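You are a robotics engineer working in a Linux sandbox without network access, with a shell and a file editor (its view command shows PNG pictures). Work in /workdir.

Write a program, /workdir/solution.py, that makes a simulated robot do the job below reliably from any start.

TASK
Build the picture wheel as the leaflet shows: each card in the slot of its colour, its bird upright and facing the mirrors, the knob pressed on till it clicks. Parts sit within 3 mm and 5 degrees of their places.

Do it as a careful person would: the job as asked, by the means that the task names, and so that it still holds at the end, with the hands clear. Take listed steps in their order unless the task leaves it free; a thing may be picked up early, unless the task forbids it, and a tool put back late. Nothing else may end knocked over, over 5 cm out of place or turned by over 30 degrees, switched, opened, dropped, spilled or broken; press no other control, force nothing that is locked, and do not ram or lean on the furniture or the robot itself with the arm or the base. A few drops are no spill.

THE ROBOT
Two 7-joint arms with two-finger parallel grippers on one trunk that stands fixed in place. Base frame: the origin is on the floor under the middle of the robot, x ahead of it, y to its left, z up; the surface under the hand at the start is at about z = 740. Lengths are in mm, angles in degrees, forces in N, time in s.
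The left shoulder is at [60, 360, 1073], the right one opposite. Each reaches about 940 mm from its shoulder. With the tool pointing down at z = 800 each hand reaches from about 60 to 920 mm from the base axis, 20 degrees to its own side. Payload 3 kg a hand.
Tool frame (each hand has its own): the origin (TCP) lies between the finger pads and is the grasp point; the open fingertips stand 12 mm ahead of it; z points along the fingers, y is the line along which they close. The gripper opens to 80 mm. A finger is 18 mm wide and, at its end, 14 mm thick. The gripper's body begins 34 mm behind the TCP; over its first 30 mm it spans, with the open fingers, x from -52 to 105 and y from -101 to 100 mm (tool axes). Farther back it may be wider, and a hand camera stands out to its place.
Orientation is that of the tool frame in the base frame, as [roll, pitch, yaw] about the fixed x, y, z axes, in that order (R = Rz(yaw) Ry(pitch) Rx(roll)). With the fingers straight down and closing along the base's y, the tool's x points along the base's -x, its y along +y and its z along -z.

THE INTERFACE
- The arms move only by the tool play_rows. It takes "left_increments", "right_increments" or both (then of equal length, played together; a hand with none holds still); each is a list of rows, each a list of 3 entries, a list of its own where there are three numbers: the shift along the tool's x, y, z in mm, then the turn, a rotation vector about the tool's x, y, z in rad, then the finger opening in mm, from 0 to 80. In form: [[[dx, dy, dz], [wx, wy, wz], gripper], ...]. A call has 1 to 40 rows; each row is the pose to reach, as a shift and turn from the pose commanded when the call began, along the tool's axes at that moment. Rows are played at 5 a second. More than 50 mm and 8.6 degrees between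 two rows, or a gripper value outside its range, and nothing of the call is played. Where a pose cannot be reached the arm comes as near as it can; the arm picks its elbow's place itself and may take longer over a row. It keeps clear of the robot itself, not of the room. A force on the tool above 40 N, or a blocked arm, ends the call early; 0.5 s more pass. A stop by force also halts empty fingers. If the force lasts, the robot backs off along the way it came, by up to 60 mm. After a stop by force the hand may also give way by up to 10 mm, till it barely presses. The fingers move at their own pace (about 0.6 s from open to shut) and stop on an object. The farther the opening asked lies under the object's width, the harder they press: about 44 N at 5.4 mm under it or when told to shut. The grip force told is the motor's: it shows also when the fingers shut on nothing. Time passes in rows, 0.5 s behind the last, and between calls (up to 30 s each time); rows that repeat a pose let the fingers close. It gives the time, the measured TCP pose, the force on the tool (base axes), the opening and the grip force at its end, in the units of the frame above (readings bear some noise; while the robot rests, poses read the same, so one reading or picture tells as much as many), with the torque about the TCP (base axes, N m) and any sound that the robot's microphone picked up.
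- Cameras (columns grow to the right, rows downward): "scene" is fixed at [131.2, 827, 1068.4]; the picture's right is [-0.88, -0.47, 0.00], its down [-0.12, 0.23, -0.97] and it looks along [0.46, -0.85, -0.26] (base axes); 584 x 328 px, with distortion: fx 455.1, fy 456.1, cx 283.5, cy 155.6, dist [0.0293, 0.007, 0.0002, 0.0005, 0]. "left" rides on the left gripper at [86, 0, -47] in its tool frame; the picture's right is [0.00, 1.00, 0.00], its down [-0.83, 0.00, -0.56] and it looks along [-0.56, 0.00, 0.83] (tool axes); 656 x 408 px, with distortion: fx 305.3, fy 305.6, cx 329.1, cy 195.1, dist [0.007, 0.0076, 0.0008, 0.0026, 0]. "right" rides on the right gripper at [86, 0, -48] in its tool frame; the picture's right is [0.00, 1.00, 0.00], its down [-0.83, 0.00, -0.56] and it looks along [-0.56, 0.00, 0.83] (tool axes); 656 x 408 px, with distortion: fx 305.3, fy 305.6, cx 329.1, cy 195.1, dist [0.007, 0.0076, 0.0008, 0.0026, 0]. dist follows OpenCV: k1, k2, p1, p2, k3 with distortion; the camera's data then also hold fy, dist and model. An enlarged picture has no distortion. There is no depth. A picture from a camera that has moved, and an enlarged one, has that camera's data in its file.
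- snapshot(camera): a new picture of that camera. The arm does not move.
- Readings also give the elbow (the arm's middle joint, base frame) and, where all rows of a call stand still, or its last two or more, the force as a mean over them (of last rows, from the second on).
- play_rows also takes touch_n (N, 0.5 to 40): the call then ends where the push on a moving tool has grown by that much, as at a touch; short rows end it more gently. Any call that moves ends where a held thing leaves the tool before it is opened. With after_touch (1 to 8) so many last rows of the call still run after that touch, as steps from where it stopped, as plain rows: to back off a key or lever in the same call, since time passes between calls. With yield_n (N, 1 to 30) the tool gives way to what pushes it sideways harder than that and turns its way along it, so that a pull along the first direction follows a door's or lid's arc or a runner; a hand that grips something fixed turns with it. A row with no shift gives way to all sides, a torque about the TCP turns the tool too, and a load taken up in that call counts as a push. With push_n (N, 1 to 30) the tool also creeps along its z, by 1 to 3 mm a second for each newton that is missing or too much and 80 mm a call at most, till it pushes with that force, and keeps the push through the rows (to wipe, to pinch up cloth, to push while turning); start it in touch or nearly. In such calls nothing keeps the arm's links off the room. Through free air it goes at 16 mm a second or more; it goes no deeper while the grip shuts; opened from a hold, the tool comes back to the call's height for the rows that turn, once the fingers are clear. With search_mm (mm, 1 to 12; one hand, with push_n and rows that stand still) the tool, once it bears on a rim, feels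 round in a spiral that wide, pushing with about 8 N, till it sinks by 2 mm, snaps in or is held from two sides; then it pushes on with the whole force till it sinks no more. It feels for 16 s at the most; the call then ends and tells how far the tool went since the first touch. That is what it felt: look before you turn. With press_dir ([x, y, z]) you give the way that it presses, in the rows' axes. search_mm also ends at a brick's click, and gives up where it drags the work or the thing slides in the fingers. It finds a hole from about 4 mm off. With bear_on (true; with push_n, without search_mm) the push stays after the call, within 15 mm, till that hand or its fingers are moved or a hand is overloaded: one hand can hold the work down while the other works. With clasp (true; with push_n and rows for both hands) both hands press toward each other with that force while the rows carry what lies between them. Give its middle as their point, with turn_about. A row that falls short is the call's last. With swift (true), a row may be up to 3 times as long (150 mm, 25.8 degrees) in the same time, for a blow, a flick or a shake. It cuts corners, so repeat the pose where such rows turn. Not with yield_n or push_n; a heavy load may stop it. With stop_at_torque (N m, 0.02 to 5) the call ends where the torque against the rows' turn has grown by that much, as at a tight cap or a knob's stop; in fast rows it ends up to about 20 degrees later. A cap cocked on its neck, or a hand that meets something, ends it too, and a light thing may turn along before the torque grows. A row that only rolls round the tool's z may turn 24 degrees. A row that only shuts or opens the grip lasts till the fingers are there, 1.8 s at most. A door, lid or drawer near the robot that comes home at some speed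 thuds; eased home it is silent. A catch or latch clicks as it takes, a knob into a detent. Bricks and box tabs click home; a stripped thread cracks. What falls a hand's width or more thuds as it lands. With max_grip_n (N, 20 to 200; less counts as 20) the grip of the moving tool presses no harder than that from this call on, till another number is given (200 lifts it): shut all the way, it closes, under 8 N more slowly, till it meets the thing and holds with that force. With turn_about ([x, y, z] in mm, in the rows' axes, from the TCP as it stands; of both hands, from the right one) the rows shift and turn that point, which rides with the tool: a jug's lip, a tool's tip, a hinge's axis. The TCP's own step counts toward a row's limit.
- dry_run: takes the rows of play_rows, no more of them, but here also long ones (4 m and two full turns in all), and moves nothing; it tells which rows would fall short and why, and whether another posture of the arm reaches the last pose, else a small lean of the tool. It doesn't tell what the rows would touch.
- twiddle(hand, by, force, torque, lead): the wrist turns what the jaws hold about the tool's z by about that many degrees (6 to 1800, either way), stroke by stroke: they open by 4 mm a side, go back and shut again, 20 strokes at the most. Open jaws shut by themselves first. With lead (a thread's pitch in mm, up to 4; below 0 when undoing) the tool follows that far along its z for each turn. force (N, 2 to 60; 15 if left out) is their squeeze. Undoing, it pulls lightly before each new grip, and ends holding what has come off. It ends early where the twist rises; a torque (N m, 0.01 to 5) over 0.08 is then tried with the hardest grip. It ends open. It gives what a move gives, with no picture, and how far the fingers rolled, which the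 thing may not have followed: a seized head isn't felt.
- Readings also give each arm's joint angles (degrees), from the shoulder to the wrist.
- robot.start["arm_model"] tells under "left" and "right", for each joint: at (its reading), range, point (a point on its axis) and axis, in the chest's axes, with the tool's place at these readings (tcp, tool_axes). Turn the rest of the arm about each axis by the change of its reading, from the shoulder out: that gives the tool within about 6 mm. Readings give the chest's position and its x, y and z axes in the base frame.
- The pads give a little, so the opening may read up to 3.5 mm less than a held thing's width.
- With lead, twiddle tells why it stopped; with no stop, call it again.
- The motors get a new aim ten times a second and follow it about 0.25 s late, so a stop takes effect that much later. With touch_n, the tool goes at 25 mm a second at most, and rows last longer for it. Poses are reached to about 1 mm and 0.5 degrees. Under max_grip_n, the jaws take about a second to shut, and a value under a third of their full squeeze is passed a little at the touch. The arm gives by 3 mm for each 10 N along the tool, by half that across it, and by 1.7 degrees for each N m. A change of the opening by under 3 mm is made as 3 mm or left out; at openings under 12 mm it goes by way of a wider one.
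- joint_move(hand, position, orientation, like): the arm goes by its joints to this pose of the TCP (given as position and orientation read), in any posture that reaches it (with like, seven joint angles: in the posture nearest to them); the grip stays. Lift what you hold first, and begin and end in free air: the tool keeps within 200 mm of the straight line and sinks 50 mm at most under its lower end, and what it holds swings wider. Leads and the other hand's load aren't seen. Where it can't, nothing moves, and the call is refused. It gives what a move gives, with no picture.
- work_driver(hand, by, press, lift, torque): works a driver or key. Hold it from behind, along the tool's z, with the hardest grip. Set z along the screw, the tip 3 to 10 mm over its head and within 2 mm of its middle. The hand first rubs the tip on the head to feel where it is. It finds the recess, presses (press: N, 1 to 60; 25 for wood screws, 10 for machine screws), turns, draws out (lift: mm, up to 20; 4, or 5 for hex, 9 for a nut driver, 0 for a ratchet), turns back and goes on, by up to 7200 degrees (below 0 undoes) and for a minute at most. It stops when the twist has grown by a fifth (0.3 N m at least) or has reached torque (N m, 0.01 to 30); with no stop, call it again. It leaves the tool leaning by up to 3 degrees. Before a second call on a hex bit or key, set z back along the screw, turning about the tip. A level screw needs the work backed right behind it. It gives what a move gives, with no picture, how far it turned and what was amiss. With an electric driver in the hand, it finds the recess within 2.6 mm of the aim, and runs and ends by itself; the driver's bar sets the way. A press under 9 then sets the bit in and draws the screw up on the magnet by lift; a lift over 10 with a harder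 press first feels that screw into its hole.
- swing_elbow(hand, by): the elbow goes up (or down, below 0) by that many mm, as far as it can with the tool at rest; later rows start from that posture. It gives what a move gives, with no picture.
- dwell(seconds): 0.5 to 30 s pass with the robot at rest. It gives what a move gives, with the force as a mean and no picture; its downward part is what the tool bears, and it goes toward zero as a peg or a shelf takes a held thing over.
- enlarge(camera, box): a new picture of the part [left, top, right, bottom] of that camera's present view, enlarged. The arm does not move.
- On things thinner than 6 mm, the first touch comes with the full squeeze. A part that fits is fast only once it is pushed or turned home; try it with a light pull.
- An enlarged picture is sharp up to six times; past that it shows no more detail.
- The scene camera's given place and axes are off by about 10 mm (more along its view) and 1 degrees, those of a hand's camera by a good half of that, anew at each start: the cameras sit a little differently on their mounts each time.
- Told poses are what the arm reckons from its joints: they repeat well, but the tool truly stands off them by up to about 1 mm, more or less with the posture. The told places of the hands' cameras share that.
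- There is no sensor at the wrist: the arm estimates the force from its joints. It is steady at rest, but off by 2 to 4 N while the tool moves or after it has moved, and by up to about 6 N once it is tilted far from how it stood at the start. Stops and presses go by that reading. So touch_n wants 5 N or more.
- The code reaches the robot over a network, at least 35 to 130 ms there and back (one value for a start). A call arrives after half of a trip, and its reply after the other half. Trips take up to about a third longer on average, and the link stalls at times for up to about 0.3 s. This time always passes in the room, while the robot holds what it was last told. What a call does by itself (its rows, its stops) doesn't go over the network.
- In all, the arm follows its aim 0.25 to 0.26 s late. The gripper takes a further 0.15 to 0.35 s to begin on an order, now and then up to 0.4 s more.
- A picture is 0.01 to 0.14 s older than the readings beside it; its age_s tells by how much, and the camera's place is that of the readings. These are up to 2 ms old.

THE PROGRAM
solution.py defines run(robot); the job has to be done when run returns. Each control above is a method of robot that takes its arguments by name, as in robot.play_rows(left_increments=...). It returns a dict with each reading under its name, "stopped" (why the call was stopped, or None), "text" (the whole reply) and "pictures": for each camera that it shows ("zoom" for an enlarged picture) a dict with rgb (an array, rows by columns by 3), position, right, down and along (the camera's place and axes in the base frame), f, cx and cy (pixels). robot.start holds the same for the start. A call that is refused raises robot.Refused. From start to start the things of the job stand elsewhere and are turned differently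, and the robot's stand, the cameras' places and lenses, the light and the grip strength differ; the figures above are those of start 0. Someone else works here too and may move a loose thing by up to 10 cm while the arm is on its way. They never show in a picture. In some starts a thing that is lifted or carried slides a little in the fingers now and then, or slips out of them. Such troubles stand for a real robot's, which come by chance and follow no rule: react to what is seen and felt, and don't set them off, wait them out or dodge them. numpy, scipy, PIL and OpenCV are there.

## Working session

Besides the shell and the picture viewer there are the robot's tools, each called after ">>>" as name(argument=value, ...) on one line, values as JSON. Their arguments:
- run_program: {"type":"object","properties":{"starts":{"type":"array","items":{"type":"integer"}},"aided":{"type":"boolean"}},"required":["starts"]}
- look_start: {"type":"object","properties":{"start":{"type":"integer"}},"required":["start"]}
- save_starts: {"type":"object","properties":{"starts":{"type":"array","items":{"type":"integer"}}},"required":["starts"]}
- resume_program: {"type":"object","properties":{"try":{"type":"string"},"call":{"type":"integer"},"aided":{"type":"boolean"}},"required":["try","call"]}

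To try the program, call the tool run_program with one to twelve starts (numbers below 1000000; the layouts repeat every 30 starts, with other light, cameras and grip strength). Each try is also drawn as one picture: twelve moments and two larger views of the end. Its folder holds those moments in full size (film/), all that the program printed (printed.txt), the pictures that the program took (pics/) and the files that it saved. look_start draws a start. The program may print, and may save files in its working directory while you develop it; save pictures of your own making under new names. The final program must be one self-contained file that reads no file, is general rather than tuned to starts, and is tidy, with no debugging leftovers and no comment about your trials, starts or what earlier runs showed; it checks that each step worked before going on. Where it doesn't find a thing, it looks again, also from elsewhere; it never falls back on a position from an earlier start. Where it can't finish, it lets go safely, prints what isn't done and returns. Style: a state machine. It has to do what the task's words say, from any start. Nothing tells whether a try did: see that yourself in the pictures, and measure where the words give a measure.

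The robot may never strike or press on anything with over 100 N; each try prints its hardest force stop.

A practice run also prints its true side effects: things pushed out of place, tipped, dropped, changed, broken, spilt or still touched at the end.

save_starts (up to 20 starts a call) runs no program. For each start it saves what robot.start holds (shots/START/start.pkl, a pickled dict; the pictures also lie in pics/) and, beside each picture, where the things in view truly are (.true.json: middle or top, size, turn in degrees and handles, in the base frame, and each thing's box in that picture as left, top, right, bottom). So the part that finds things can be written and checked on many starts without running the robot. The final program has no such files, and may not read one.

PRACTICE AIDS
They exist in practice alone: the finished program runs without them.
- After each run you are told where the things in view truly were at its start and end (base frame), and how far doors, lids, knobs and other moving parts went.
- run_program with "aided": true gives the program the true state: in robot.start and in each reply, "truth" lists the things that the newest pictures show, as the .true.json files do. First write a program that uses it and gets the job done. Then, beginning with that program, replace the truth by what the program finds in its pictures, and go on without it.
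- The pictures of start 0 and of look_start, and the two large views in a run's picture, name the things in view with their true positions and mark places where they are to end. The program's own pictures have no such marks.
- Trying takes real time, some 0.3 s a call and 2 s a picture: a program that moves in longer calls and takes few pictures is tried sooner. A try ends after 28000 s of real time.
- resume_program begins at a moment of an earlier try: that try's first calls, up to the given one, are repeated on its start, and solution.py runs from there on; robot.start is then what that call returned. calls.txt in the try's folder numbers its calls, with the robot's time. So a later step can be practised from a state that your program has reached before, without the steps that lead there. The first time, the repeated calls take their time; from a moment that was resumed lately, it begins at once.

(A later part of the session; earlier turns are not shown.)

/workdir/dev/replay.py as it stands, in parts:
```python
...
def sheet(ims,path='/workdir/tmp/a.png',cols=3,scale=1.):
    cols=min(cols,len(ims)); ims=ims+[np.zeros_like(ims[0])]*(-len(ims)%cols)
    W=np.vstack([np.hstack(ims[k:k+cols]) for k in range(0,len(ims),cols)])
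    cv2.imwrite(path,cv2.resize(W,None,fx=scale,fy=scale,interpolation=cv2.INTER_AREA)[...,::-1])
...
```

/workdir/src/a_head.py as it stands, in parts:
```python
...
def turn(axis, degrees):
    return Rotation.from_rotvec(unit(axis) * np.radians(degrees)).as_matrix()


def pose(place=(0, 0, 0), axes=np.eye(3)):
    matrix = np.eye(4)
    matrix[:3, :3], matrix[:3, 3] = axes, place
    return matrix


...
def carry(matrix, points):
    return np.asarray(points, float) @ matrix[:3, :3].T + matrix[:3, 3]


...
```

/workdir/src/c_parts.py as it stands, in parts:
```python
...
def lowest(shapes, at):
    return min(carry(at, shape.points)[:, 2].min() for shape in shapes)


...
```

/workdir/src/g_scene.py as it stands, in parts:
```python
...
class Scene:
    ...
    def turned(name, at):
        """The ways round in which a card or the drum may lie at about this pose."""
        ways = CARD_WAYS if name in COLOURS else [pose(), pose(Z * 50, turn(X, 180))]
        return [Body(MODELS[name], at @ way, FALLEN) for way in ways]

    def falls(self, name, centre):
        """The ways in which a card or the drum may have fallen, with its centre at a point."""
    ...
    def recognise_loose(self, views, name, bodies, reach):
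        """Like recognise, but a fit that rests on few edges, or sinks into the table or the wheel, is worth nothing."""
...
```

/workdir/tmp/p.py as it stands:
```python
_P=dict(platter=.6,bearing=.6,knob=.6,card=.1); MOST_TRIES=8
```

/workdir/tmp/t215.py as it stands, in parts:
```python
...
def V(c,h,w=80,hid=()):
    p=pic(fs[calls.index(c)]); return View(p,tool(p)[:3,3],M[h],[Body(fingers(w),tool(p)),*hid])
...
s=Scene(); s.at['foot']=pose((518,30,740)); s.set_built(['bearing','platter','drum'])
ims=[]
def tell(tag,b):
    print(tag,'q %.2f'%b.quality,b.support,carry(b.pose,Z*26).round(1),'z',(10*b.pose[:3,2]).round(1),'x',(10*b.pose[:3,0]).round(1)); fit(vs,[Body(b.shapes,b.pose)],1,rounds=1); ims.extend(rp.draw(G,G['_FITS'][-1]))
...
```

```bash
cd /workdir && cat >> tmp/t215.py <<'E'
if not A:
    ims.clear()
    vs=[V(232,'r',17),V(234,'r',17)]
    rough=pose(c-Z*26,turn(Z,180))
    f1=s.recognise_loose(vs,'teal',s.falls('teal',c)+s.turned('teal',rough),18); tell('f1',f1)
    for w in s.turned('teal',f1.pose):
        b=s.recognise_loose(vs,'teal',[w],12); print('  q %.2f'%b.quality,b.support,carry(b.pose,Z*26).round(1),'z',(10*b.pose[:3,2]).round(1),'x',(10*b.pose[:3,0]).round(1), round(lowest(b.shapes,b.pose),1))
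    f2=s.recognise_loose(vs,'teal',s.turned('teal',f1.pose),12); tell('f2',f2)
    rp.sheet(ims,cols=2,scale=.9)
E
python tmp/t215.py 2>&1 | tail -11; cat src/h_job.py | sed -n 420,900p
```

```text
hold z [-1.   0.   0.1]
f1 q 0.70 183 [ 464.6 -177.   767.2] z [ 4.9  8.7 -0. ] x [-8.7  4.9  0.1]
  q 0.70 183 [ 464.6 -177.   767.2] z [ 4.9  8.7 -0. ] x [-8.7  4.9  0.1] 747.2
  q 0.61 129 [ 464.9 -176.9  767.4] z [ 4.9  8.7 -0. ] x [ 8.7 -4.9 -0.1] 747.3
  q 0.58 171 [ 464.6 -177.   767.3] z [-4.9 -8.7  0. ] x [-8.7  4.9  0.1] 747.2
  q 0.61 129 [ 464.9 -176.9  767.4] z [-4.9 -8.7  0. ] x [ 8.7 -4.9 -0.1] 747.3
  q 0.00 40 [ 468.2 -172.7  763.2] z [  0.8   0.2 -10. ] x [-8.9  4.6 -0.6] 736.0
  q 0.00 96 [ 469.1 -172.4  762.3] z [-0.8 -0.1 10. ] x [ 8.8 -4.7  0.7] 735.3
  q 0.00 159 [ 467.7 -173.1  763.5] z [-0.8 -0.1 10. ] x [-8.8  4.7 -0.7] 736.5
  q 0.00 96 [ 469.1 -172.3  762.3] z [  0.8   0.1 -10. ] x [ 8.8 -4.7  0.7] 735.3
f2 q 0.70 183 [ 464.6 -177.   767.2] z [ 4.9  8.7 -0. ] x [-8.7  4.9  0.1]
            return self.set_down if self.tries[self.name] < MOST_TRIES else self.give_up
        if self.name in COLOURS and self.in_doubt:
            return self.inspect_card
        return self.aim if self.onward(self.hand, self.hand.hold) < UNFIT else self.hand_over

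    def show(self, yaw, pitch):
        """Holds the part out beside the wheel, and looks at it with both cameras."""
        hand, radius = self.hand, EXTENT[self.name] + 5
        x, y, z = carry(self.scene.at["foot"], Z * 200)
        self.travel(hand, pose((np.clip(x, 460, 600), y + 150 * hand.side, z), tool_axes(-yaw * hand.side, pitch)))
        point = middle_of(self.name, hand.load)
        return [hand.look(point, radius), self.watch(point, radius)]

    def inspect_card(self):
        """Finds which way round a card lies in the fingers, from a view of its picture."""
        hand = self.hand
        for yaw, pitch in ((90, 65),) if by_edges(self.name, hand.hold) else ((20, 0), (160, 0)):
            views = self.show(yaw, pitch)
            card = self.scene.recognise(views, self.name, self.scene.turned(self.name, hand.load), 14)
            slant = min(angle(card.pose[:3, 0], view.place - middle_of(self.name, card.pose)) for view in views)
            if card.quality > GOOD and slant < 76:
                hand.hold, self.in_doubt = inverse(hand.tool) @ card.pose, False
                self.refit_load(views)
                return self.consider
        raise Trouble(f"the picture of the {self.name} card does not show")

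    def inspect_knob(self):
        """Finds the hole of the knob in the fingers; unless it can face down, the other hand takes over."""
        hand = self.hand
        if self.hole_seen and lean(hand.hold) > 2 * MOST_LEAN:
            return self.hand_over
        self.hole_seen = False
        for pitch in (65, 0):
            views = self.show(90, pitch)
            self.refit_load(views)
            if any(self.note_hole(view, hand.load[:3, 3]) for view in views[::-1]):
                hand.hold = inverse(hand.tool) @ self.scene.at.pop("knob")
                return self.aim if lean(hand.hold) < MOST_LEAN else self.hand_over
        return self.hand_over

    def takeovers(self):
        """Poses of the free hand on the part, in the frame of the hand that has it, each with its cost."""
        hold, steps = self.hand.hold, range(-60, 61, 10)
        if self.name != "knob":
            yield from ((hold @ grip, self.onward(self.other, inverse(grip))) for grip in grips(self.name)
                        if not by_edges(self.name, inverse(grip)))
            return
        for about_y, about_x, spin in itertools.product(steps, steps, (90, -90)):
            axes = turn(Y, about_y) @ turn(X, 180 + about_x) @ turn(Z, spin)
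            off = angle(axes[:, 2], -hold[:3, 2])
            cost = self.hole_seen * (off / 2 if off < MOST_LEAN - 4 else 35 - off / 10)
            yield pose(hold[:3, 3], axes) @ pose(-Z * GRIPS["knob"][0]), cost + np.hypot(about_y, about_x) / 15

    def best_meeting(self):
        """Where the giving tool goes, and the other one in its frame, for both to hold the part; or None."""
        giver, taker = self.hand, self.other
        tips, palm = cloud(fingers(giver.width), pose()), cloud(PALM, pose())
        best, least = None, np.inf
        for grasp, cost in sorted(self.takeovers(), key=lambda each: each[1]):
            if cost >= least:
                break
            jaws = fingers(round(span(self.name, inverse(grasp) @ giver.hold)[1]))
            on_way = [grasp @ pose(-Z * back) for back in (0, 12, 25)]
            if any(min(clearance(jaws, at, tips) + 5, clearance(jaws + PALM, at, palm), clearance(PALM, at, tips)) < 6
                   for at in on_way):
                continue
            level = align(Z - grasp[:3, 2], Y * taker.side)
            for spin in range(0, 360, 15):
                axes = turn(Y, spin) @ level
                tool = pose(MEETING + Z * self.scene.table - axes @ giver.hold[:3, 3], axes)
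                total = cost
                for hand, at in ((giver, tool), (taker, tool @ grasp)):
                    total += hand.strain(at) + max(0, abs(hand.roll(at) - 47 * hand.side) - 70) / 4
                    total += max(0, angle(at[:3, 2], -Z) - 70) / 10
                if total < least:
                    best, least = (tool, grasp), total
        return best

    def hand_over(self):
        """Passes the part to the other hand, in which it lies another way round."""
        name, giver, taker = self.name, self.hand, self.other
        self.tries[name] += 1
        if self.tries[name] >= MOST_TRIES:
            return self.give_up
        meeting = self.best_meeting()
        if meeting is None:
            return self.set_down
        tool, grasp = meeting
        hold = inverse(grasp) @ giver.hold
        self.travel(giver, tool)
        self.refit_load([giver.look(middle_of(name, giver.load), EXTENT[name] + 6)])
        self.scene.at[name] = giver.load
        try:
            self.take(taker, hold, 2 * APPROACH)
        except Trouble:
            self.scene.at.pop(name)
            taker.let_go()
            raise
        self.hand, self.other = taker, giver
        giver.let_go()
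        giver.move(giver.tool @ pose(-Z * 95))
        return self.consider

    def free_spot(self, radius):
        """A place on the bare table with nothing round it."""
        hand, scene = self.hand, self.scene
        point = scene.at["foot"][:3, 3] + Y * hand.side * 230
        view = self.overlook(hand, point)
        bare, _, places = from_above(view, stain("table", view.rgb), scene.table, 3.0)
        space = 3.0 * cv2.distanceTransform((cv2.blur(bare, (3, 3)) > 0.7).astype(np.uint8), cv2.DIST_L2, 5)
        score = np.minimum(space, radius) - 0.03 * np.linalg.norm(places - point, axis=-1)
        score -= np.maximum(0, 200 - hand.side * (places[..., 1] - scene.at["foot"][1, 3]))
        score -= np.maximum(0, np.abs(places[..., 0] - 540) - 170)
        return places[np.unravel_index(np.argmax(score), score.shape)]

    def set_down(self):
        """Puts the part on the bare table."""
        name, hand, scene = self.name, self.hand, self.scene
        spot = self.free_spot(EXTENT[name] + 50)
        axes = tool_axes(-70 * hand.side)
        if name != "knob":
            ways = (axes @ hand.hold[:3, :3]).T
            axes = align(max([*ways, *-ways], key=Z.dot), Z) @ axes
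        tool = pose(spot - axes @ hand.hold[:3, 3], axes)
        tool = shifted(tool, Z * (scene.table - lowest(hand.shapes(), tool)))
        self.travel(hand, shifted(tool, Z * 15))
        hand.lower(shifted(tool, -Z * 1.0), touch=6, step=2.5)
        scene.at[name] = hand.load
        hand.let_go()
        return self.locate

    # ------------------------------------------------------------ states: putting a part on

    def mounting_pose(self, hand, hold):
        """The pose of a tool that holds the part at its seat."""
        name, seat = self.name, self.scene.seat(self.name)
        if name == "platter":
            seat = pose(seat[:3, 3], turn(Z, self.first_slot()))
        turns = (0,) if name in COLOURS + ("platter",) else range(0, 360, 45)
        tools = [seat @ pose(axes=turn(Z, by)) @ inverse(hold) for by in turns]
        return min(tools, key=lambda tool: 0.05 * abs(wrap(yaw_of(tool))) + 9 * hand.strain(shifted(tool, Z * 60)))

    def entry(self):
        """How far above its seat the part begins to go on."""
        return SLOT_DEPTH if self.name in COLOURS else TIP_HEIGHT + UNDERSIDE.get(self.name, 0) - SEAT[self.name]

    def aim(self):
        """Holds the part over its place, and measures both together with the two cameras."""
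        name, hand, scene = self.name, self.hand, self.scene
        for _ in range(3):
            self.travel(hand, self.raised(hand, shifted(self.mounting_pose(hand, hand.hold), Z * (self.entry() + 8))))
            middle = middle_of(name, hand.load)
            if name in COLOURS:
                point, radius = (middle + scene.seat(name)[:3, 3]) / 2 + Z * 10, 80
            else:
                height, radius = (95, 100) if name == "platter" else (120, 70)
                point = carry(scene.at["foot"], Z * height)
            own = hand.look(middle if name == "platter" else point, radius if name in COLOURS else EXTENT[name] + 25)
            views = [own, self.watch(point, radius)]
            if name == "platter":
                views.append(self.watch(point, radius, 140 if scene.at["foot"][0, 3] < 520 else 45))
            if self.refit_load(views, scene.wheel(1.2)) < 4:
                return self.insert
        raise Trouble(f"the {name} does not keep still over its place")

    def insert(self):
        """Lowers the part onto its seat, feeling for the way in if it meets a rim, and lets go."""
        name, hand, scene = self.name, self.hand, self.scene
        seated = self.mounting_pose(hand, hand.hold)
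        hover = shifted(seated, Z * (self.entry() + 3))
        floor = carry(scene.at["foot"], Z * (TIP_HEIGHT - 29))[2]
        goal = shifted(seated, Z * (-0.7 if name in COLOURS else max(0.0, floor - seated[2, 3])))
        self.on_wheel = True
        self.rechecked.clear()
        if gap(hand.tool, hover) > 15 and hand.lower(shifted(hover, Z * 5), step=5) > 3:
            raise Trouble(f"something is in the way of the {name}")
        hand.settle(hover)
        hand.clicked = self.other.clicked = False
        allowed = 4.5 if name == "knob" else 3.5
        short = hand.lower(goal, step=2 if name in COLOURS else 3)
        if short > allowed and (name not in COLOURS or self.tries[name] > 0):
            hand.feel_in(9)
        # A part that binds on the spindle would lift the foot with it; it is left there, to be pushed down.
        if hand.tool[2, 3] - goal[2, 3] > allowed and not scene.is_threaded(name, hand.load):
            hand.move(shifted(hover, Z * 8), step=3)
            self.in_doubt = self.tries[name] > 0
            raise Trouble(f"the {name} did not go in")
        hand.let_go()
        return self.press if name == "knob" and not hand.clicked else self.check

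    def press(self):
        """Presses the knob home with the tips of the shut fingers."""
        hand = self.hand
        top = pose(carry(self.scene.seat("knob"), Z * 24), tool_axes(yaw_of(hand.tool)))
        self.travel(hand, shifted(top, Z * 25))
        hand.grip(1, 20)
        hand.settle(shifted(top, Z * 8), within=0.7)
        hand.lower(top, step=2)
        for force in (14, 22, 30):
            if not hand.clicked:
                hand.stay(10, push_n=force)
        if not hand.clicked:
            hand.move(shifted(hand.tool, -Z * 12), step=1, touch_n=7)
        hand.move(shifted(top, Z * 25), step=8)
        return self.check

    def push_down(self):
        """Pushes bearing or platter home where it has caught on the spindle, from aslant, a finger on each side."""
        name, hand, scene = self.name, self.hand, self.scene
        top = carry(scene.seat(name), Z * MODELS[name][0].points[:, 2].max())
        high_side = -25 * scene.at[name][:3, 2] * (1, 1, 0)
        homes = [pose(top + high_side, tool_axes(yaw, -53)) @ pose((8.3, 0, -13.6)) for yaw in range(0, 360, 15)]
        points = scene.obstacles(but=name)

        def awkwardness(at):
            back = at @ pose(-Z * 60)
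            tightness = max(0, 15 - clearance(PALM, at, points)) + max(0, 30 - self.room(hand, [back], partner=False))
            across_tilt = abs(high_side @ np.cross(at[:3, 1], Z))  # the fingers level it only along their own line
            return hand.strain(at) + hand.strain(back) + abs(hand.roll(at)) / 50 + tightness + 7 * across_tilt

        home = min(homes, key=awkwardness)
        above = shifted(home, Z * (gap(scene.at[name], scene.seat(name)) + 7))
        hand.opening = 15.0
        self.travel(hand, above @ pose(-Z * APPROACH))
        hand.settle(above @ pose(-Z * (APPROACH - 10)), within=0.7)
        if hand.lower(above) < 3:
            hand.lower(shifted(home, -Z * 6), touch=20, step=2)
        hand.move(hand.tool @ pose((0, 0, -45)), step=10)
        return self.check

    def check(self):
        """Measures with both cameras whether the part sits in its place."""
        name, hand, scene = self.name, self.hand, self.scene
        point = middle_of(name, scene.seat(name))
        yaw = -hand.side * bearing_of(-scene.seat(name)[:3, 0])
        yaws = (0, 50, 130)
        if name in COLOURS:
            yaws = sorted((yaw + 45, yaw - 45, yaw + 135, yaw - 135), key=lambda each: abs(wrap(each - 70)) > 100)
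        radius = EXTENT[name] + (25 if name != "platter" else 8)
        views = [self.view_of(hand, point, radius, yaws, 240, 5), self.watch(point, radius)]
        scene.at.pop(name, None)
        part = scene.seated_fit(views, name)
        self.on_wheel = False
        if name == "knob" and part.quality > GOOD and not (hand.clicked or self.other.clicked):
            self.tries[name] += 1
            proud = gap(part.pose, scene.seat(name)) > 1.2
            if self.tries[name] < MOST_TRIES and (proud or self.tries[name] < 3):
                return self.press
        if not scene.is_seated(name, part):
            if part.quality < GOOD:
                raise Trouble(f"the {name} is not on the wheel")
            print(f"{name}: it does not sit right")
            self.tries[name] += 1
            scene.at[name] = part.pose
            if self.tries[name] >= MOST_TRIES:
                return self.give_up
            if name == "knob":
                return self.press
            return self.push_down if scene.is_threaded(name, part.pose) else self.grasp
        if name == "platter":
            scene.at["foot"] = pose(scene.at["foot"][:3, 3], turn(Z, bearing_of(part.pose[:3, 0])))
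        scene.set_built(scene.built + [name])
        return self.next_step

    # ------------------------------------------------------------ states: the wheel as a whole

    def serves(self, azimuth, margin=0):
        """Whether the right hand can put a card into a slot that lies this way from the spindle."""
        slots = [pose(self.scene.at["foot"][:3, 3], turn(Z, azimuth + off)) @ self.scene.on_foot("red")
                 for off in (-margin, margin)]
        tools = [slot @ pose(Z * (GRIPS["red"][0] + up), tool_axes(-90)) for slot in slots for up in (0, 85)]
        return abs(wrap(azimuth + 15)) < 115 - margin and max(map(self.right.strain, tools)) == 0

    def first_slot(self):
        """The way that a slot should lie from the spindle, for the hand to serve it and up to three after it."""
        def run(azimuth):
            return np.cumprod([self.serves(azimuth - 45 * k, 8) for k in range(4)]).sum()
        return max(np.arange(67.5, -125, -7.5), key=run)

    def twist_drum(self, by, back):
        """Takes the drum by its collar, turns it, and turns it back by a little."""
        top = carry(self.scene.at["foot"], Z * (SEAT["drum"] + 66))
        hand = min((self.right, self.left), key=lambda each: each.strain(pose(top, tool_axes(-80 * each.side))))
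        collar = pose(top, tool_axes(-80 * hand.side - by / 2))
        hand.opening = 40.0
        self.travel(hand, shifted(collar, Z * 25))
        hand.settle(shifted(collar, Z * 20), within=0.7)
        if hand.lower(collar) > 2.5:
            raise Trouble("the fingers met something on their way to the drum's collar")
        hand.grip(0, 20)
        start = hand.tool
        hand.move(*[pose(start[:3, 3], turn(Z, each) @ start[:3, :3]) for each in (by / 2, by, by - back)], rest=1)
        hand.let_go()

    def turn_wheel(self):
        """Brings the next slot round to where the hand can serve it and the three after it."""
        scene = self.scene
        self.find(self.right, "foot")
        by = wrap(self.first_slot() - bearing_of(-scene.seat(self.name)[:3, 0]) - 10) + 10
        self.twist_drum(by + 4 * np.sign(by), 4 * np.sign(by))
        scene.at["foot"] = scene.at["foot"] @ pose(axes=turn(Z, by))
        self.find(self.right, "foot")
        if not self.serves(bearing_of(-scene.seat(self.name)[:3, 0])):
            raise Trouble("the wheel did not come round")
        return self.next_step

    def straighten(self, colour):
        """Sets a card that leans in its slot upright, by a pinch at its top."""
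        tools = [self.scene.seat(colour) @ pose(Z * 55, tool_axes(yaw)) for yaw in (90, -90)]
        hand, tool = min(itertools.product((self.right, self.left), tools),
                         key=lambda way: way[0].strain(way[1]) + way[0].side + abs(way[0].roll(way[1])) / 100)
        hand.opening = 22.0
        self.travel(hand, shifted(tool, Z * 20))
        hand.settle(shifted(tool, Z * 14))
        if hand.lower(tool, step=3) > 2.5:
            raise Trouble(f"the fingers met something on their way to the {colour} card")
        hand.grip(0, 20)
        hand.let_go()

    def review(self):
        """Looks over all that is built; what is amiss is put right or done again."""
        scene = self.scene
        point = carry(scene.at["foot"], Z * 75)
        poses = self.vantages(self.right, point, (170, 80, -10, 35, 125), 280, 0)
        views = [self.look_from(self.right, at, point, 95) for at in poses[:3]]
        views.append(self.watch(point, 85))
        self.wheel_lost = fit(views, [scene.wheel(1.5)], 4, scene.bodies(but="foot"), loose=0.6).quality < GOOD
        if self.wheel_lost:
            self.reviewed.clear()
            raise Trouble("the wheel is not where it was")
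        mends = []
        for name in [each for each in scene.built if each not in ("bearing", "platter")]:
            part = scene.seated_fit(views, name)
            skew = wrap(bearing_of(part.pose[:3, 0]) - bearing_of(scene.seat(name)[:3, 0]), 45)
            if not scene.is_seated(name, part) and name not in self.rechecked:
                print(f"{name}: it needs a closer look")
                self.rechecked.add(name)
                scene.set_built([each for each in scene.built if each != name])
                self.on_wheel = True
                self.tries[name] += 1
                self.reviewed.clear()
                return self.next_step if self.tries[name] < MOST_TRIES else self.give_up
            if name in COLOURS and angle(part.pose[:3, 2], Z) > 3:
                mends.append((name, self.straighten, (name,)))
            elif name == "drum" and abs(skew) > 2.6 and "knob" not in scene.built:
                mends.append((name, self.twist_drum, (-skew, 0)))
        mends = [mend for mend in mends if self.tries[mend[0]] < MOST_TRIES - 2]
        for name, mend, arguments in mends:
            self.tries[name] += 1
            mend(*arguments)
        return self.review if mends else self.next_step

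    # ------------------------------------------------------------ states: when it goes wrong, and the end

    def recover(self):
        """Frees the fingers, finds the wheel again if it has moved, and goes on from what is held."""
        hand, scene = self.hand, self.scene
        if not self.calibrated:
            return self.survey
        if not hand.part and hand.opening == 0:
            if self.name not in scene.at and self.name not in scene.built:
                scene.at[self.name] = pose(hand.tool[:3, 3] * (1, 1, 0) + Z * (scene.table + BOARD))
                self.on_wheel = np.linalg.norm((hand.tool - scene.at["foot"])[:2, 3]) < 110
            hand.let_go()
        if self.wheel_lost:
            self.park(hand)
            self.find(self.other, "foot")
            self.wheel_lost = False
        return self.consider if hand.part else self.next_step

    def give_up(self):
        if self.hand.part:
            self.set_down()
        return self.finish

    def finish(self):
        for hand in (self.right, self.left):
            self.park(hand)
        return self.report

    def report(self):
        undone = [name for name in ORDER if name not in self.scene.built]
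        print("Not done: " + ", ".join(undone) if undone else "The picture wheel is built.")


def run(robot):
    Job(robot).run()
```

```bash
cd /workdir && timeout 560 python dev/tset.py 2>&1 | tail -8; cat dev/inject.py
```

```text
232 q [0.  0.8 0.9 0.9 0.9 1. ] lean err [227   5] cpu 0.10 rms [0.6 0.6 0.7]
025_start10_purple_311 [-0.8 -1.1 -0.4] 0.0/0 q 0.00
025_start13_purple_293 [ 0.2  0.5 -0.2] 3.0/4 q 0.74
025_start16_pink_314 [0.  0.8 0.2] 0.4/0 q 0.73


# ---- practice only: lets a carried part go at a random row
import random as _rnd, os as _os
_rnd.seed(_os.urandom(8))
_PLAN = {n: _rnd.randint(1, 22) for n in ORDER if _rnd.random() < globals().get('_P', {}).get(n, globals().get('_P', {}).get('card', 0) * (n in COLOURS))}
_play0 = Hand.play
def _play(s, rows, **o):
    n = s.part
    if n in _PLAN and s.opening == 0 and not o and _SNAPS[-1][1] in ('grasp', 'aim') and np.abs(rows[-1][0]).max() > 5:
        if _PLAN[n] > len(rows): _PLAN[n] -= len(rows)
        else:
            k = _PLAN.pop(n); w = min(80.0, s.width + 7)
            more = [[r[0], r[1], w] for r in rows[k:k + 2]] or [[rows[-1][0], rows[-1][1], w]]
            s.part = None; _play0(s, rows[:k] + more + [more[-1]]); s.part = n
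            _say('  INJECTED drop of', n, 'at', s.tool[:3, 3])
            try: _play0(s, [[[0.] * 3, [0.] * 3, 0.]] * 3)
            finally:
                s.robot.enlarge(camera=s.name, box=[0, 0, 656, 408]); _say('  LANDED', *[(t['centre'], t['tilt'], t['yaw']) for k, (t, c) in _TRUTH.items() if k == _TN.get(n, n + ' bird card') and c > len(_LOG) - 4])
            return None
    return _play0(s, rows, **o)
Hand.play = _play
```

```bash
cd /workdir && echo '_P=dict(card=.25)'>tmp/p.py; python dev/build.py tmp/p.py dev/inject.py && wc -l solution.py
```

```text
2094 lines
2093 solution.py
```

>>> run_program(starts=[425,401,402,403,404,406,407,408], aided=true)

```text
start 425: the program ran to its end; ended at 724 s after 443 calls; force stops 0; side effects: none; picture: runs/045_start425/film.png
truly, at the start (base frame, mm): walnut wheel foot middle [518.0, 30.0, 799.0], turned -124.0 degrees; brass bearing middle [419.0, 358.0, 753.0], turned -105.0 degrees; slotted platter middle [549.0, 323.0, 762.0], turned -60.0 degrees; mirror drum middle [551.0, -103.0, 779.0], turned 1.0 degrees; red bird card middle [495.0, -177.0, 774.0], turned -89.0 degrees; orange bird card middle [426.0, -233.0, 774.0], turned -89.0 degrees; yellow bird card middle [497.0, -285.0, 774.0], turned -89.0 degrees; green bird card middle [424.0, -125.0, 774.0], turned -89.0 degrees; teal bird card middle [427.0, -287.0, 774.0], turned -89.0 degrees; blue bird card middle [496.0, -231.0, 774.0], turned -89.0 degrees; purple bird card middle [425.0, -179.0, 774.0], turned -89.0 degrees; pink bird card middle [494.0, -123.0, 774.0], turned -89.0 degrees; ball knob middle [584.0, -326.0, 751.0], turned 90.0 degrees; bird card board middle [520.0, -204.0, 748.0], turned -89.0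 degrees; picture wheel leaflet middle [901.0, 42.0, 873.0], turned -78.0 degrees
truly, at the end (base frame, mm): walnut wheel foot middle [518.0, 30.0, 799.0], turned -124.0 degrees; slotted platter middle [518.0, 30.0, 794.0], turned -155.0 degrees; mirror drum middle [518.0, 30.0, 817.0], turned 68.0 degrees; red bird card middle [548.0, -33.0, 812.0], turned -154.0 degrees; orange bird card middle [494.0, -36.0, 812.0], turned 160.0 degrees; yellow bird card middle [455.0, 0.0, 812.0], turned 115.0 degrees; green bird card middle [452.0, 53.0, 812.0], turned 70.0 degrees; teal bird card middle [487.0, 93.0, 812.0], turned 26.0 degrees; blue bird card middle [541.0, 96.0, 812.0], turned -19.0 degrees; purple bird card middle [581.0, 60.0, 812.0], turned -64.0 degrees; pink bird card middle [584.0, 7.0, 812.0], turned -110.0 degrees; ball knob middle [518.0, 30.0, 861.0], turned 157.0 degrees; platter board middle [515.0, 332.0, 750.0], turned -105.0 degrees; bird card board middle [519.0, -204.0, 748.0], turned -89.0 degrees
red: the red slipped out of the fingers
teal: the teal slipped out of the fingers
The picture wheel is built.
calls 444 clock 723.7 cpu 33

start 401: the program ran to its end; ended at 857 s after 468 calls; force stops 0; side effects: none; picture: runs/045_start401/film.png
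truly, at the start (base frame, mm): walnut wheel foot middle [501.0, 96.0, 799.0], turned -97.0 degrees; brass bearing middle [458.0, 369.0, 753.0], turned 31.0 degrees; slotted platter middle [625.0, 334.0, 762.0], turned -42.0 degrees; mirror drum middle [693.0, -132.0, 779.0], turned 45.0 degrees; red bird card middle [556.0, -198.0, 774.0], turned -94.0 degrees; orange bird card middle [482.0, -246.0, 774.0], turned -94.0 degrees; yellow bird card middle [548.0, -306.0, 774.0], turned -94.0 degrees; green bird card middle [490.0, -139.0, 774.0], turned -94.0 degrees; teal bird card middle [478.0, -300.0, 774.0], turned -94.0 degrees; blue bird card middle [552.0, -252.0, 774.0], turned -94.0 degrees; purple bird card middle [486.0, -193.0, 774.0], turned -94.0 degrees; pink bird card middle [560.0, -144.0, 774.0], turned -94.0 degrees; ball knob middle [623.0, -277.0, 759.0], turned -113.0 degrees; bird card board middle [579.0, -227.0, 748.0], turned -94.0 degrees
truly, at the end (base frame, mm): walnut wheel foot middle [501.0, 97.0, 799.0], turned -97.0 degrees; brass bearing middle [501.0, 97.0, 775.0], turned 69.0 degrees; slotted platter middle [501.0, 97.0, 794.0], turned -22.0 degrees; mirror drum middle [501.0, 97.0, 817.0], turned 23.0 degrees; red bird card middle [521.0, 146.0, 811.0], turned -22.0 degrees; orange bird card middle [494.0, -424.0, 741.0], turned 71.0 degrees; yellow bird card middle [622.0, 62.0, 741.0], turned 2.0 degrees; green bird card middle [493.0, -12.0, 741.0], turned -134.0 degrees; teal bird card middle [477.0, -300.0, 774.0], turned -94.0 degrees; blue bird card middle [551.0, -252.0, 774.0], turned -94.0 degrees; purple bird card middle [485.0, -193.0, 774.0], turned -94.0 degrees; pink bird card middle [559.0, -144.0, 774.0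], turned -95.0 degrees; ball knob middle [622.0, -277.0, 759.0], turned -113.0 degrees; platter board middle [590.0, 332.0, 750.0], turned -87.0 degrees; bird card board middle [578.0, -227.0, 748.0], turned -94.0 degrees
bearing: the bearing slipped out of the fingers
drum: the drum slipped out of the fingers
orange: the orange slipped out of the fingers
orange: the orange is not on the wheel
orange: the right hand did not get where it should
orange: the orange slipped out of the fingers
orange: the orange is not where it was
orange: there is no way to take the orange
yellow: the yellow slipped out of the fingers
yellow: it does not sit right
green: the green slipped out of the fingers
green: the green is not on the wheel
green: the fingers met something on their way to the green
green: the fingers met something on their way to the green
green: the fingers met something on their way to the green
green: the fingers met something on their way to the green
green: the fingers met something on their way to the green
green: the fingers met something on their way to the green
green: the fingers met something on their way to the green
green: the fingers met something on their way to the green
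Not done: orange, green, teal, blue, purple, pink, knob
calls 469 clock 857.2 cpu 107

start 402: the program ran to its end; ended at 661 s after 420 calls; force stops 1, the hardest at 40 N; side effects: none; picture: runs/045_start402/film.png
truly, at the start (base frame, mm): walnut wheel foot middle [600.0, 43.0, 799.0], turned 116.0 degrees; brass bearing middle [553.0, 306.0, 753.0], turned -86.0 degrees; slotted platter middle [687.0, 314.0, 762.0], turned -42.0 degrees; mirror drum middle [775.0, -154.0, 779.0], turned -110.0 degrees; red bird card middle [645.0, -177.0, 774.0], turned -85.0 degrees; orange bird card middle [580.0, -237.0, 774.0], turned -85.0 degrees; yellow bird card middle [655.0, -284.0, 774.0], turned -85.0 degrees; green bird card middle [570.0, -129.0, 774.0], turned -85.0 degrees; teal bird card middle [585.0, -291.0, 774.0], turned -85.0 degrees; blue bird card middle [650.0, -231.0, 774.0], turned -85.0 degrees; purple bird card middle [575.0, -183.0, 774.0], turned -85.0 degrees; pink bird card middle [640.0, -123.0, 774.0], turned -85.0 degrees; ball knob middle [539.0, -149.0, 759.0], turned -140.0 degrees; platter board middle [652.0, 312.0, 750.0], turned -87.0 degrees; bird card board middle [672.0, -201.0, 748.0], turned -85.0 degrees
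truly, at the end (base frame, mm): walnut wheel foot middle [599.0, 43.0, 799.0], turned 116.0 degrees; brass bearing middle [599.0, 43.0, 775.0], turned -51.0 degrees; slotted platter middle [600.0, 43.0, 794.0], turned -156.0 degrees; mirror drum middle [600.0, 43.0, 817.0], turned 68.0 degrees; red bird card middle [628.0, -18.0, 812.0], turned -156.0 degrees; orange bird card middle [575.0, -22.0, 812.0], turned 159.0 degrees; yellow bird card middle [536.0, 15.0, 812.0], turned 114.0 degrees; green bird card middle [536.0, 67.0, 812.0], turned 69.0 degrees; teal bird card middle [571.0, 107.0, 812.0], turned 24.0 degrees; blue bird card middle [625.0, 109.0, 812.0], turned -21.0 degrees; purple bird card middle [643.0, -386.0, 741.0], turned -20.0 degrees; pink bird card middle [638.0, -123.0, 774.0], turned -85.0 degrees; ball knob middle [540.0, -149.0, 759.0], turned -140.0 degrees; platter board middle [652.0, 312.0, 750.0], turned -87.0 degrees
blue: the blue slipped out of the fingers
purple: the purple slipped out of the fingers
purple: the purple is not on the wheel
purple: the purple is not where it was
purple: the picture of the purple card does not show
purple: the picture of the purple card does not show
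purple: the picture of the purple card does not show
purple: the picture of the purple card does not show
purple: the picture of the purple card does not show
purple: the picture of the purple card does not show
Not done: purple, pink, knob
calls 421 clock 661.1 cpu 35

start 403: the program ran to its end; ended at 372 s after 207 calls; force stops 0; side effects: none; picture: runs/045_start403/film.png
truly, at the start (base frame, mm): walnut wheel foot middle [514.0, -46.0, 799.0], turned -90.0 degrees; brass bearing middle [529.0, 385.0, 753.0], turned -38.0 degrees; slotted platter middle [681.0, 290.0, 762.0], turned -52.0 degrees; mirror drum middle [651.0, -169.0, 779.0], turned 100.0 degrees; red bird card middle [596.0, -219.0, 774.0], turned -92.0 degrees; orange bird card middle [524.0, -271.0, 774.0], turned -92.0 degrees; yellow bird card middle [592.0, -327.0, 774.0], turned -92.0 degrees; green bird card middle [528.0, -163.0, 774.0], turned -92.0 degrees; teal bird card middle [523.0, -325.0, 774.0], turned -92.0 degrees; blue bird card middle [594.0, -273.0, 774.0], turned -92.0 degrees; purple bird card middle [526.0, -217.0, 774.0], turned -92.0 degrees; pink bird card middle [597.0, -165.0, 774.0], turned -92.0 degrees; ball knob middle [774.0, -253.0, 751.0], turned -87.0 degrees; bird card board middle [620.0, -247.0, 748.0], turned -92.0 degrees; platter board middle [647.0, 294.0, 750.0], turned -97.0 degrees
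truly, at the end (base frame, mm): walnut wheel foot middle [512.0, -43.0, 799.0], turned -89.0 degrees; brass bearing middle [512.0, -43.0, 775.0], turned 57.0 degrees; slotted platter middle [512.0, -43.0, 794.0], turned -22.0 degrees; mirror drum middle [512.0, -43.0, 817.0], turned 68.0 degrees; red bird card middle [619.0, 54.0, 741.0], turned -109.0 degrees; orange bird card middle [524.0, -271.0, 774.0], turned -92.0 degrees; yellow bird card middle [592.0, -327.0, 774.0], turned -92.0 degrees; green bird card middle [527.0, -163.0, 774.0], turned -92.0 degrees; teal bird card middle [522.0, -325.0, 774.0], turned -92.0 degrees; blue bird card middle [594.0, -273.0, 774.0], turned -92.0 degrees; purple bird card middle [526.0, -217.0, 774.0], turned -92.0 degrees; pink bird card middle [597.0, -165.0, 774.0], turned -92.0 degrees; ball knob middle [774.0, -253.0, 751.0], turned -87.0 degrees; platter board middle [647.0, 294.0, 750.0], turned -97.0 degrees; bird card board middle [620.0, -247.0, 748.0], turned -92.0 degrees
red: the red slipped out of the fingers
red: the red is not on the wheel
red: the fingers met something on their way to the red
red: the fingers met something on their way to the red
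red: the right hand did not get where it should
red: the right hand did not get where it should
red: the right hand did not get where it should
red: the right hand did not get where it should
red: the right hand did not get where it should
red: the right hand did not get where it should
Not done: red, orange, yellow, green, teal, blue, purple, pink, knob
calls 208 clock 371.9 cpu 38

start 404: the program ran to its end; ended at 649 s after 399 calls; force stops 0; side effects: none; picture: runs/045_start404/film.png
truly, at the start (base frame, mm): walnut wheel foot middle [566.0, 17.0, 799.0], turned 173.0 degrees; brass bearing middle [586.0, 431.0, 753.0], turned -78.0 degrees; slotted platter middle [733.0, 346.0, 762.0], turned -49.0 degrees; mirror drum middle [797.0, -109.0, 778.0], turned 110.0 degrees; red bird card middle [689.0, -194.0, 774.0], turned -93.0 degrees; orange bird card middle [616.0, -244.0, 774.0], turned -93.0 degrees; yellow bird card middle [683.0, -302.0, 774.0], turned -93.0 degrees; green bird card middle [622.0, -136.0, 774.0], turned -93.0 degrees; teal bird card middle [613.0, -298.0, 774.0], turned -93.0 degrees; blue bird card middle [686.0, -248.0, 774.0], turned -93.0 degrees; purple bird card middle [619.0, -190.0, 774.0], turned -93.0 degrees; pink bird card middle [692.0, -140.0, 774.0], turned -93.0 degrees; ball knob middle [544.0, -285.0, 751.0], turned 148.0 degrees; bird card board middle [712.0, -222.0, 748.0], turned -93.0 degrees; platter board middle [698.0, 349.0, 750.0], turned -94.0 degrees
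truly, at the end (base frame, mm): walnut wheel foot middle [566.0, 17.0, 799.0], turned 173.0 degrees; brass bearing middle [566.0, 17.0, 775.0], turned 7.0 degrees; slotted platter middle [566.0, 17.0, 794.0], turned -155.0 degrees; mirror drum middle [566.0, 17.0, 817.0], turned -111.0 degrees; red bird card middle [595.0, -46.0, 812.0], turned -155.0 degrees; orange bird card middle [542.0, -49.0, 812.0], turned 160.0 degrees; yellow bird card middle [503.0, -12.0, 812.0], turned 115.0 degrees; green bird card middle [500.0, 41.0, 812.0], turned 70.0 degrees; teal bird card middle [537.0, 81.0, 812.0], turned 25.0 degrees; blue bird card middle [590.0, 83.0, 812.0], turned -20.0 degrees; purple bird card middle [630.0, 47.0, 812.0], turned -65.0 degrees; pink bird card middle [632.0, -6.0, 812.0], turned -110.0 degrees; ball knob middle [566.0, 17.0, 861.0], turned 87.0 degrees; platter board middle [698.0, 349.0, 750.0], turned -94.0 degrees
The picture wheel is built.
calls 400 clock 648.5 cpu 35

start 406: the program ran to its end; ended at 694 s after 440 calls; force stops 0; side effects: none; picture: runs/045_start406/film.png
truly, at the start (base frame, mm): walnut wheel foot middle [485.0, 64.0, 799.0], turned 156.0 degrees; brass bearing middle [453.0, 341.0, 753.0], turned 114.0 degrees; slotted platter middle [608.0, 352.0, 762.0], turned -36.0 degrees; mirror drum middle [673.0, -153.0, 779.0], turned -42.0 degrees; red bird card middle [577.0, -195.0, 774.0], turned -100.0 degrees; orange bird card middle [499.0, -236.0, 774.0], turned -100.0 degrees; yellow bird card middle [558.0, -302.0, 774.0], turned -100.0 degrees; green bird card middle [518.0, -130.0, 774.0], turned -100.0 degrees; teal bird card middle [489.0, -290.0, 774.0], turned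 -100.0 degrees; blue bird card middle [568.0, -249.0, 774.0], turned -100.0 degrees; purple bird card middle [508.0, -183.0, 774.0], turned -100.0 degrees; pink bird card middle [586.0, -142.0, 774.0], turned -100.0 degrees; ball knob middle [455.0, -293.0, 759.0], turned -14.0 degrees; bird card board middle [597.0, -226.0, 748.0], turned -100.0 degrees
truly, at the end (base frame, mm): walnut wheel foot middle [484.0, 65.0, 799.0], turned 155.0 degrees; brass bearing middle [484.0, 65.0, 775.0], turned 158.0 degrees; slotted platter middle [484.0, 65.0, 794.0], turned -155.0 degrees; mirror drum middle [484.0, 65.0, 817.0], turned 114.0 degrees; red bird card middle [515.0, 2.0, 812.0], turned -154.0 degrees; orange bird card middle [461.0, -1.0, 812.0], turned 160.0 degrees; yellow bird card middle [421.0, 35.0, 812.0], turned 115.0 degrees; green bird card middle [418.0, 88.0, 812.0], turned 70.0 degrees; teal bird card middle [454.0, 128.0, 812.0], turned 25.0 degrees; blue bird card middle [507.0, 131.0, 812.0], turned -19.0 degrees; purple bird card middle [548.0, 95.0, 812.0], turned -65.0 degrees; pink bird card middle [550.0, 42.0, 812.0], turned -110.0 degrees; ball knob middle [484.0, 65.0, 861.0], turned 156.0 degrees; platter board middle [573.0, 347.0, 750.0], turned -81.0 degrees; bird card board middle [597.0, -226.0, 748.0], turned -100.0 degrees
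yellow: the yellow did not go in
blue: the blue slipped out of the fingers
The picture wheel is built.
calls 441 clock 694.0 cpu 38

start 407: the program ran to its end; ended at 847 s after 498 calls; force stops 0; side effects: none; picture: runs/045_start407/film.png
truly, at the start (base frame, mm): walnut wheel foot middle [514.0, -75.0, 799.0], turned -170.0 degrees; brass bearing middle [412.0, 233.0, 753.0], turned -72.0 degrees; slotted platter middle [575.0, 242.0, 762.0], turned -47.0 degrees; mirror drum middle [650.0, -353.0, 779.0], turned 90.0 degrees; red bird card middle [517.0, -295.0, 774.0], turned -95.0 degrees; orange bird card middle [442.0, -343.0, 774.0], turned -95.0 degrees; yellow bird card middle [507.0, -402.0, 774.0], turned -95.0 degrees; green bird card middle [452.0, -235.0, 774.0], turned -95.0 degrees; teal bird card middle [438.0, -396.0, 774.0], turned -95.0 degrees; blue bird card middle [512.0, -349.0, 774.0], turned -95.0 degrees; purple bird card middle [447.0, -289.0, 774.0], turned -95.0 degrees; pink bird card middle [521.0, -241.0, 774.0], turned -95.0 degrees; ball knob middle [573.0, -375.0, 759.0], turned 78.0 degrees; bird card board middle [539.0, -324.0, 748.0], turned -95.0 degrees
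truly, at the end (base frame, mm): walnut wheel foot middle [514.0, -75.0, 799.0], turned -170.0 degrees; brass bearing middle [513.0, -75.0, 775.0], turned 13.0 degrees; slotted platter middle [514.0, -75.0, 794.0], turned -157.0 degrees; mirror drum middle [513.0, -75.0, 817.0], turned -68.0 degrees; red bird card middle [541.0, -139.0, 812.0], turned -157.0 degrees; orange bird card middle [488.0, -140.0, 812.0], turned 159.0 degrees; yellow bird card middle [449.0, -103.0, 812.0], turned 113.0 degrees; green bird card middle [448.0, -49.0, 812.0], turned 68.0 degrees; teal bird card middle [486.0, -11.0, 812.0], turned 23.0 degrees; blue bird card middle [540.0, -10.0, 812.0], turned -22.0 degrees; purple bird card middle [578.0, -48.0, 812.0], turned -67.0 degrees; pink bird card middle [545.0, -180.0, 766.0], turned -103.0 degrees; ball knob middle [570.0, -375.0, 759.0], turned 77.0 degrees; bird card board middle [536.0, -324.0, 748.0], turned -95.0 degrees; platter board middle [540.0, 243.0, 750.0], turned -92.0 degrees
red: the red slipped out of the fingers
red: the red is not on the wheel
blue: the blue slipped out of the fingers
pink: the pink slipped out of the fingers
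pink: the pink is not on the wheel
pink: the fingers met something on their way to the pink
pink: the fingers met something on their way to the pink
pink: the fingers met something on their way to the pink
pink: the fingers met something on their way to the pink
pink: the fingers met something on their way to the pink
pink: the fingers met something on their way to the pink
pink: the fingers met something on their way to the pink
pink: the fingers met something on their way to the pink
Not done: pink, knob
calls 499 clock 847.0 cpu 40

start 408: the program ran to its end; ended at 830 s after 490 calls; force stops 0; side effects: none; picture: runs/045_start408/film.png
truly, at the start (base frame, mm): walnut wheel foot middle [653.0, 21.0, 799.0], turned -47.0 degrees; brass bearing middle [521.0, 270.0, 752.0], turned -50.0 degrees; slotted platter middle [690.0, 261.0, 762.0], turned -44.0 degrees; mirror drum middle [731.0, -207.0, 779.0], turned -152.0 degrees; red bird card middle [578.0, -240.0, 774.0], turned -88.0 degrees; orange bird card middle [510.0, -296.0, 774.0], turned -88.0 degrees; yellow bird card middle [581.0, -348.0, 774.0], turned -88.0 degrees; green bird card middle [507.0, -188.0, 774.0], turned -88.0 degrees; teal bird card middle [511.0, -350.0, 774.0], turned -88.0 degrees; blue bird card middle [580.0, -294.0, 774.0], turned -88.0 degrees; purple bird card middle [508.0, -242.0, 774.0], turned -88.0 degrees; pink bird card middle [577.0, -186.0, 774.0], turned -88.0 degrees; ball knob middle [701.0, -317.0, 759.0], turned 159.0 degrees; platter board middle [655.0, 260.0, 750.0], turned -89.0 degrees; bird card board middle [604.0, -266.0, 748.0], turned -88.0 degrees
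truly, at the end (base frame, mm): walnut wheel foot middle [654.0, 21.0, 799.0], turned -47.0 degrees; brass bearing middle [653.0, 21.0, 775.0], turned -56.0 degrees; slotted platter middle [654.0, 20.0, 794.0], turned 157.0 degrees; mirror drum middle [654.0, 20.0, 817.0], turned -24.0 degrees; red bird card middle [627.0, -44.0, 812.0], turned 157.0 degrees; orange bird card middle [589.0, -6.0, 812.0], turned 112.0 degrees; yellow bird card middle [589.0, 48.0, 812.0], turned 67.0 degrees; green bird card middle [628.0, 86.0, 812.0], turned 22.0 degrees; teal bird card middle [682.0, 85.0, 812.0], turned -23.0 degrees; blue bird card middle [719.0, 46.0, 812.0], turned -68.0 degrees; purple bird card middle [718.0, -7.0, 812.0], turned -113.0 degrees; pink bird card middle [680.0, -45.0, 812.0], turned -158.0 degrees; ball knob middle [654.0, 21.0, 861.0], turned 136.0 degrees; bird card board middle [606.0, -265.0, 748.0], turned -89.0 degrees; platter board middle [655.0, 260.0, 750.0], turned -89.0 degrees
teal: the teal slipped out of the fingers
teal: the teal slipped out of the fingers
teal: there is no way to take the teal
The picture wheel is built.
calls 491 clock 829.5 cpu 50
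```

```bash
cd /workdir && cat dev/tr.sh && for r in 401 402 403 407; do echo == $r; grep -n -E "INJECTED|LANDED" runs/045_start$r/trace.txt | cut -c1-160; done
```

```text
#!/bin/bash
# tr.sh RUN [grep pattern]
sed -E 's/the force on the tool changed by as much as was asked.*/TOUCH/; s/np.float64\(([0-9.]+)\)/\1/g; s/ +/ /g; s/tilt //g' /workdir/runs/$1/trace.txt | cut -c1-${W:-200}
== 401
88:  INJECTED drop of orange at [566.2 123.8 920.9]
89:  LANDED ([537.0, 136.0, 798.0], 90, 64.0)
138:  INJECTED drop of yellow at [565.6  69.6 921. ]
139:  LANDED ([566.0, 82.0, 821.0], 2, -112.0)
165:  INJECTED drop of green at [519.4  -9.2 919.5]
166:  LANDED ([493.0, -12.0, 741.0], 90, -134.0)
== 402
128:  INJECTED drop of blue at [ 651.2 -228.7  918.5]
129:  LANDED ([651.0, -231.0, 774.0], 1, -85.0)
154:  INJECTED drop of purple at [640.2  10.3 918.1]
155:  LANDED ([665.0, -113.0, 755.0], 87, -162.0)
== 403
51:  INJECTED drop of red at [540.6  22.7 919.5]
52:  LANDED ([619.0, 54.0, 741.0], 90, -109.0)
== 407
50:  INJECTED drop of red at [ 530.4 -123.9  919.9]
51:  LANDED ([547.0, -128.0, 796.0], 90, -32.0)
163:  INJECTED drop of blue at [ 515.1 -279.   919.5]
164:  LANDED ([512.0, -286.0, 783.0], 0, -81.0)
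203:  INJECTED drop of pink at [ 548.9 -170.4  919.9]
204:  LANDED ([545.0, -180.0, 766.0], 1, -103.0)
```

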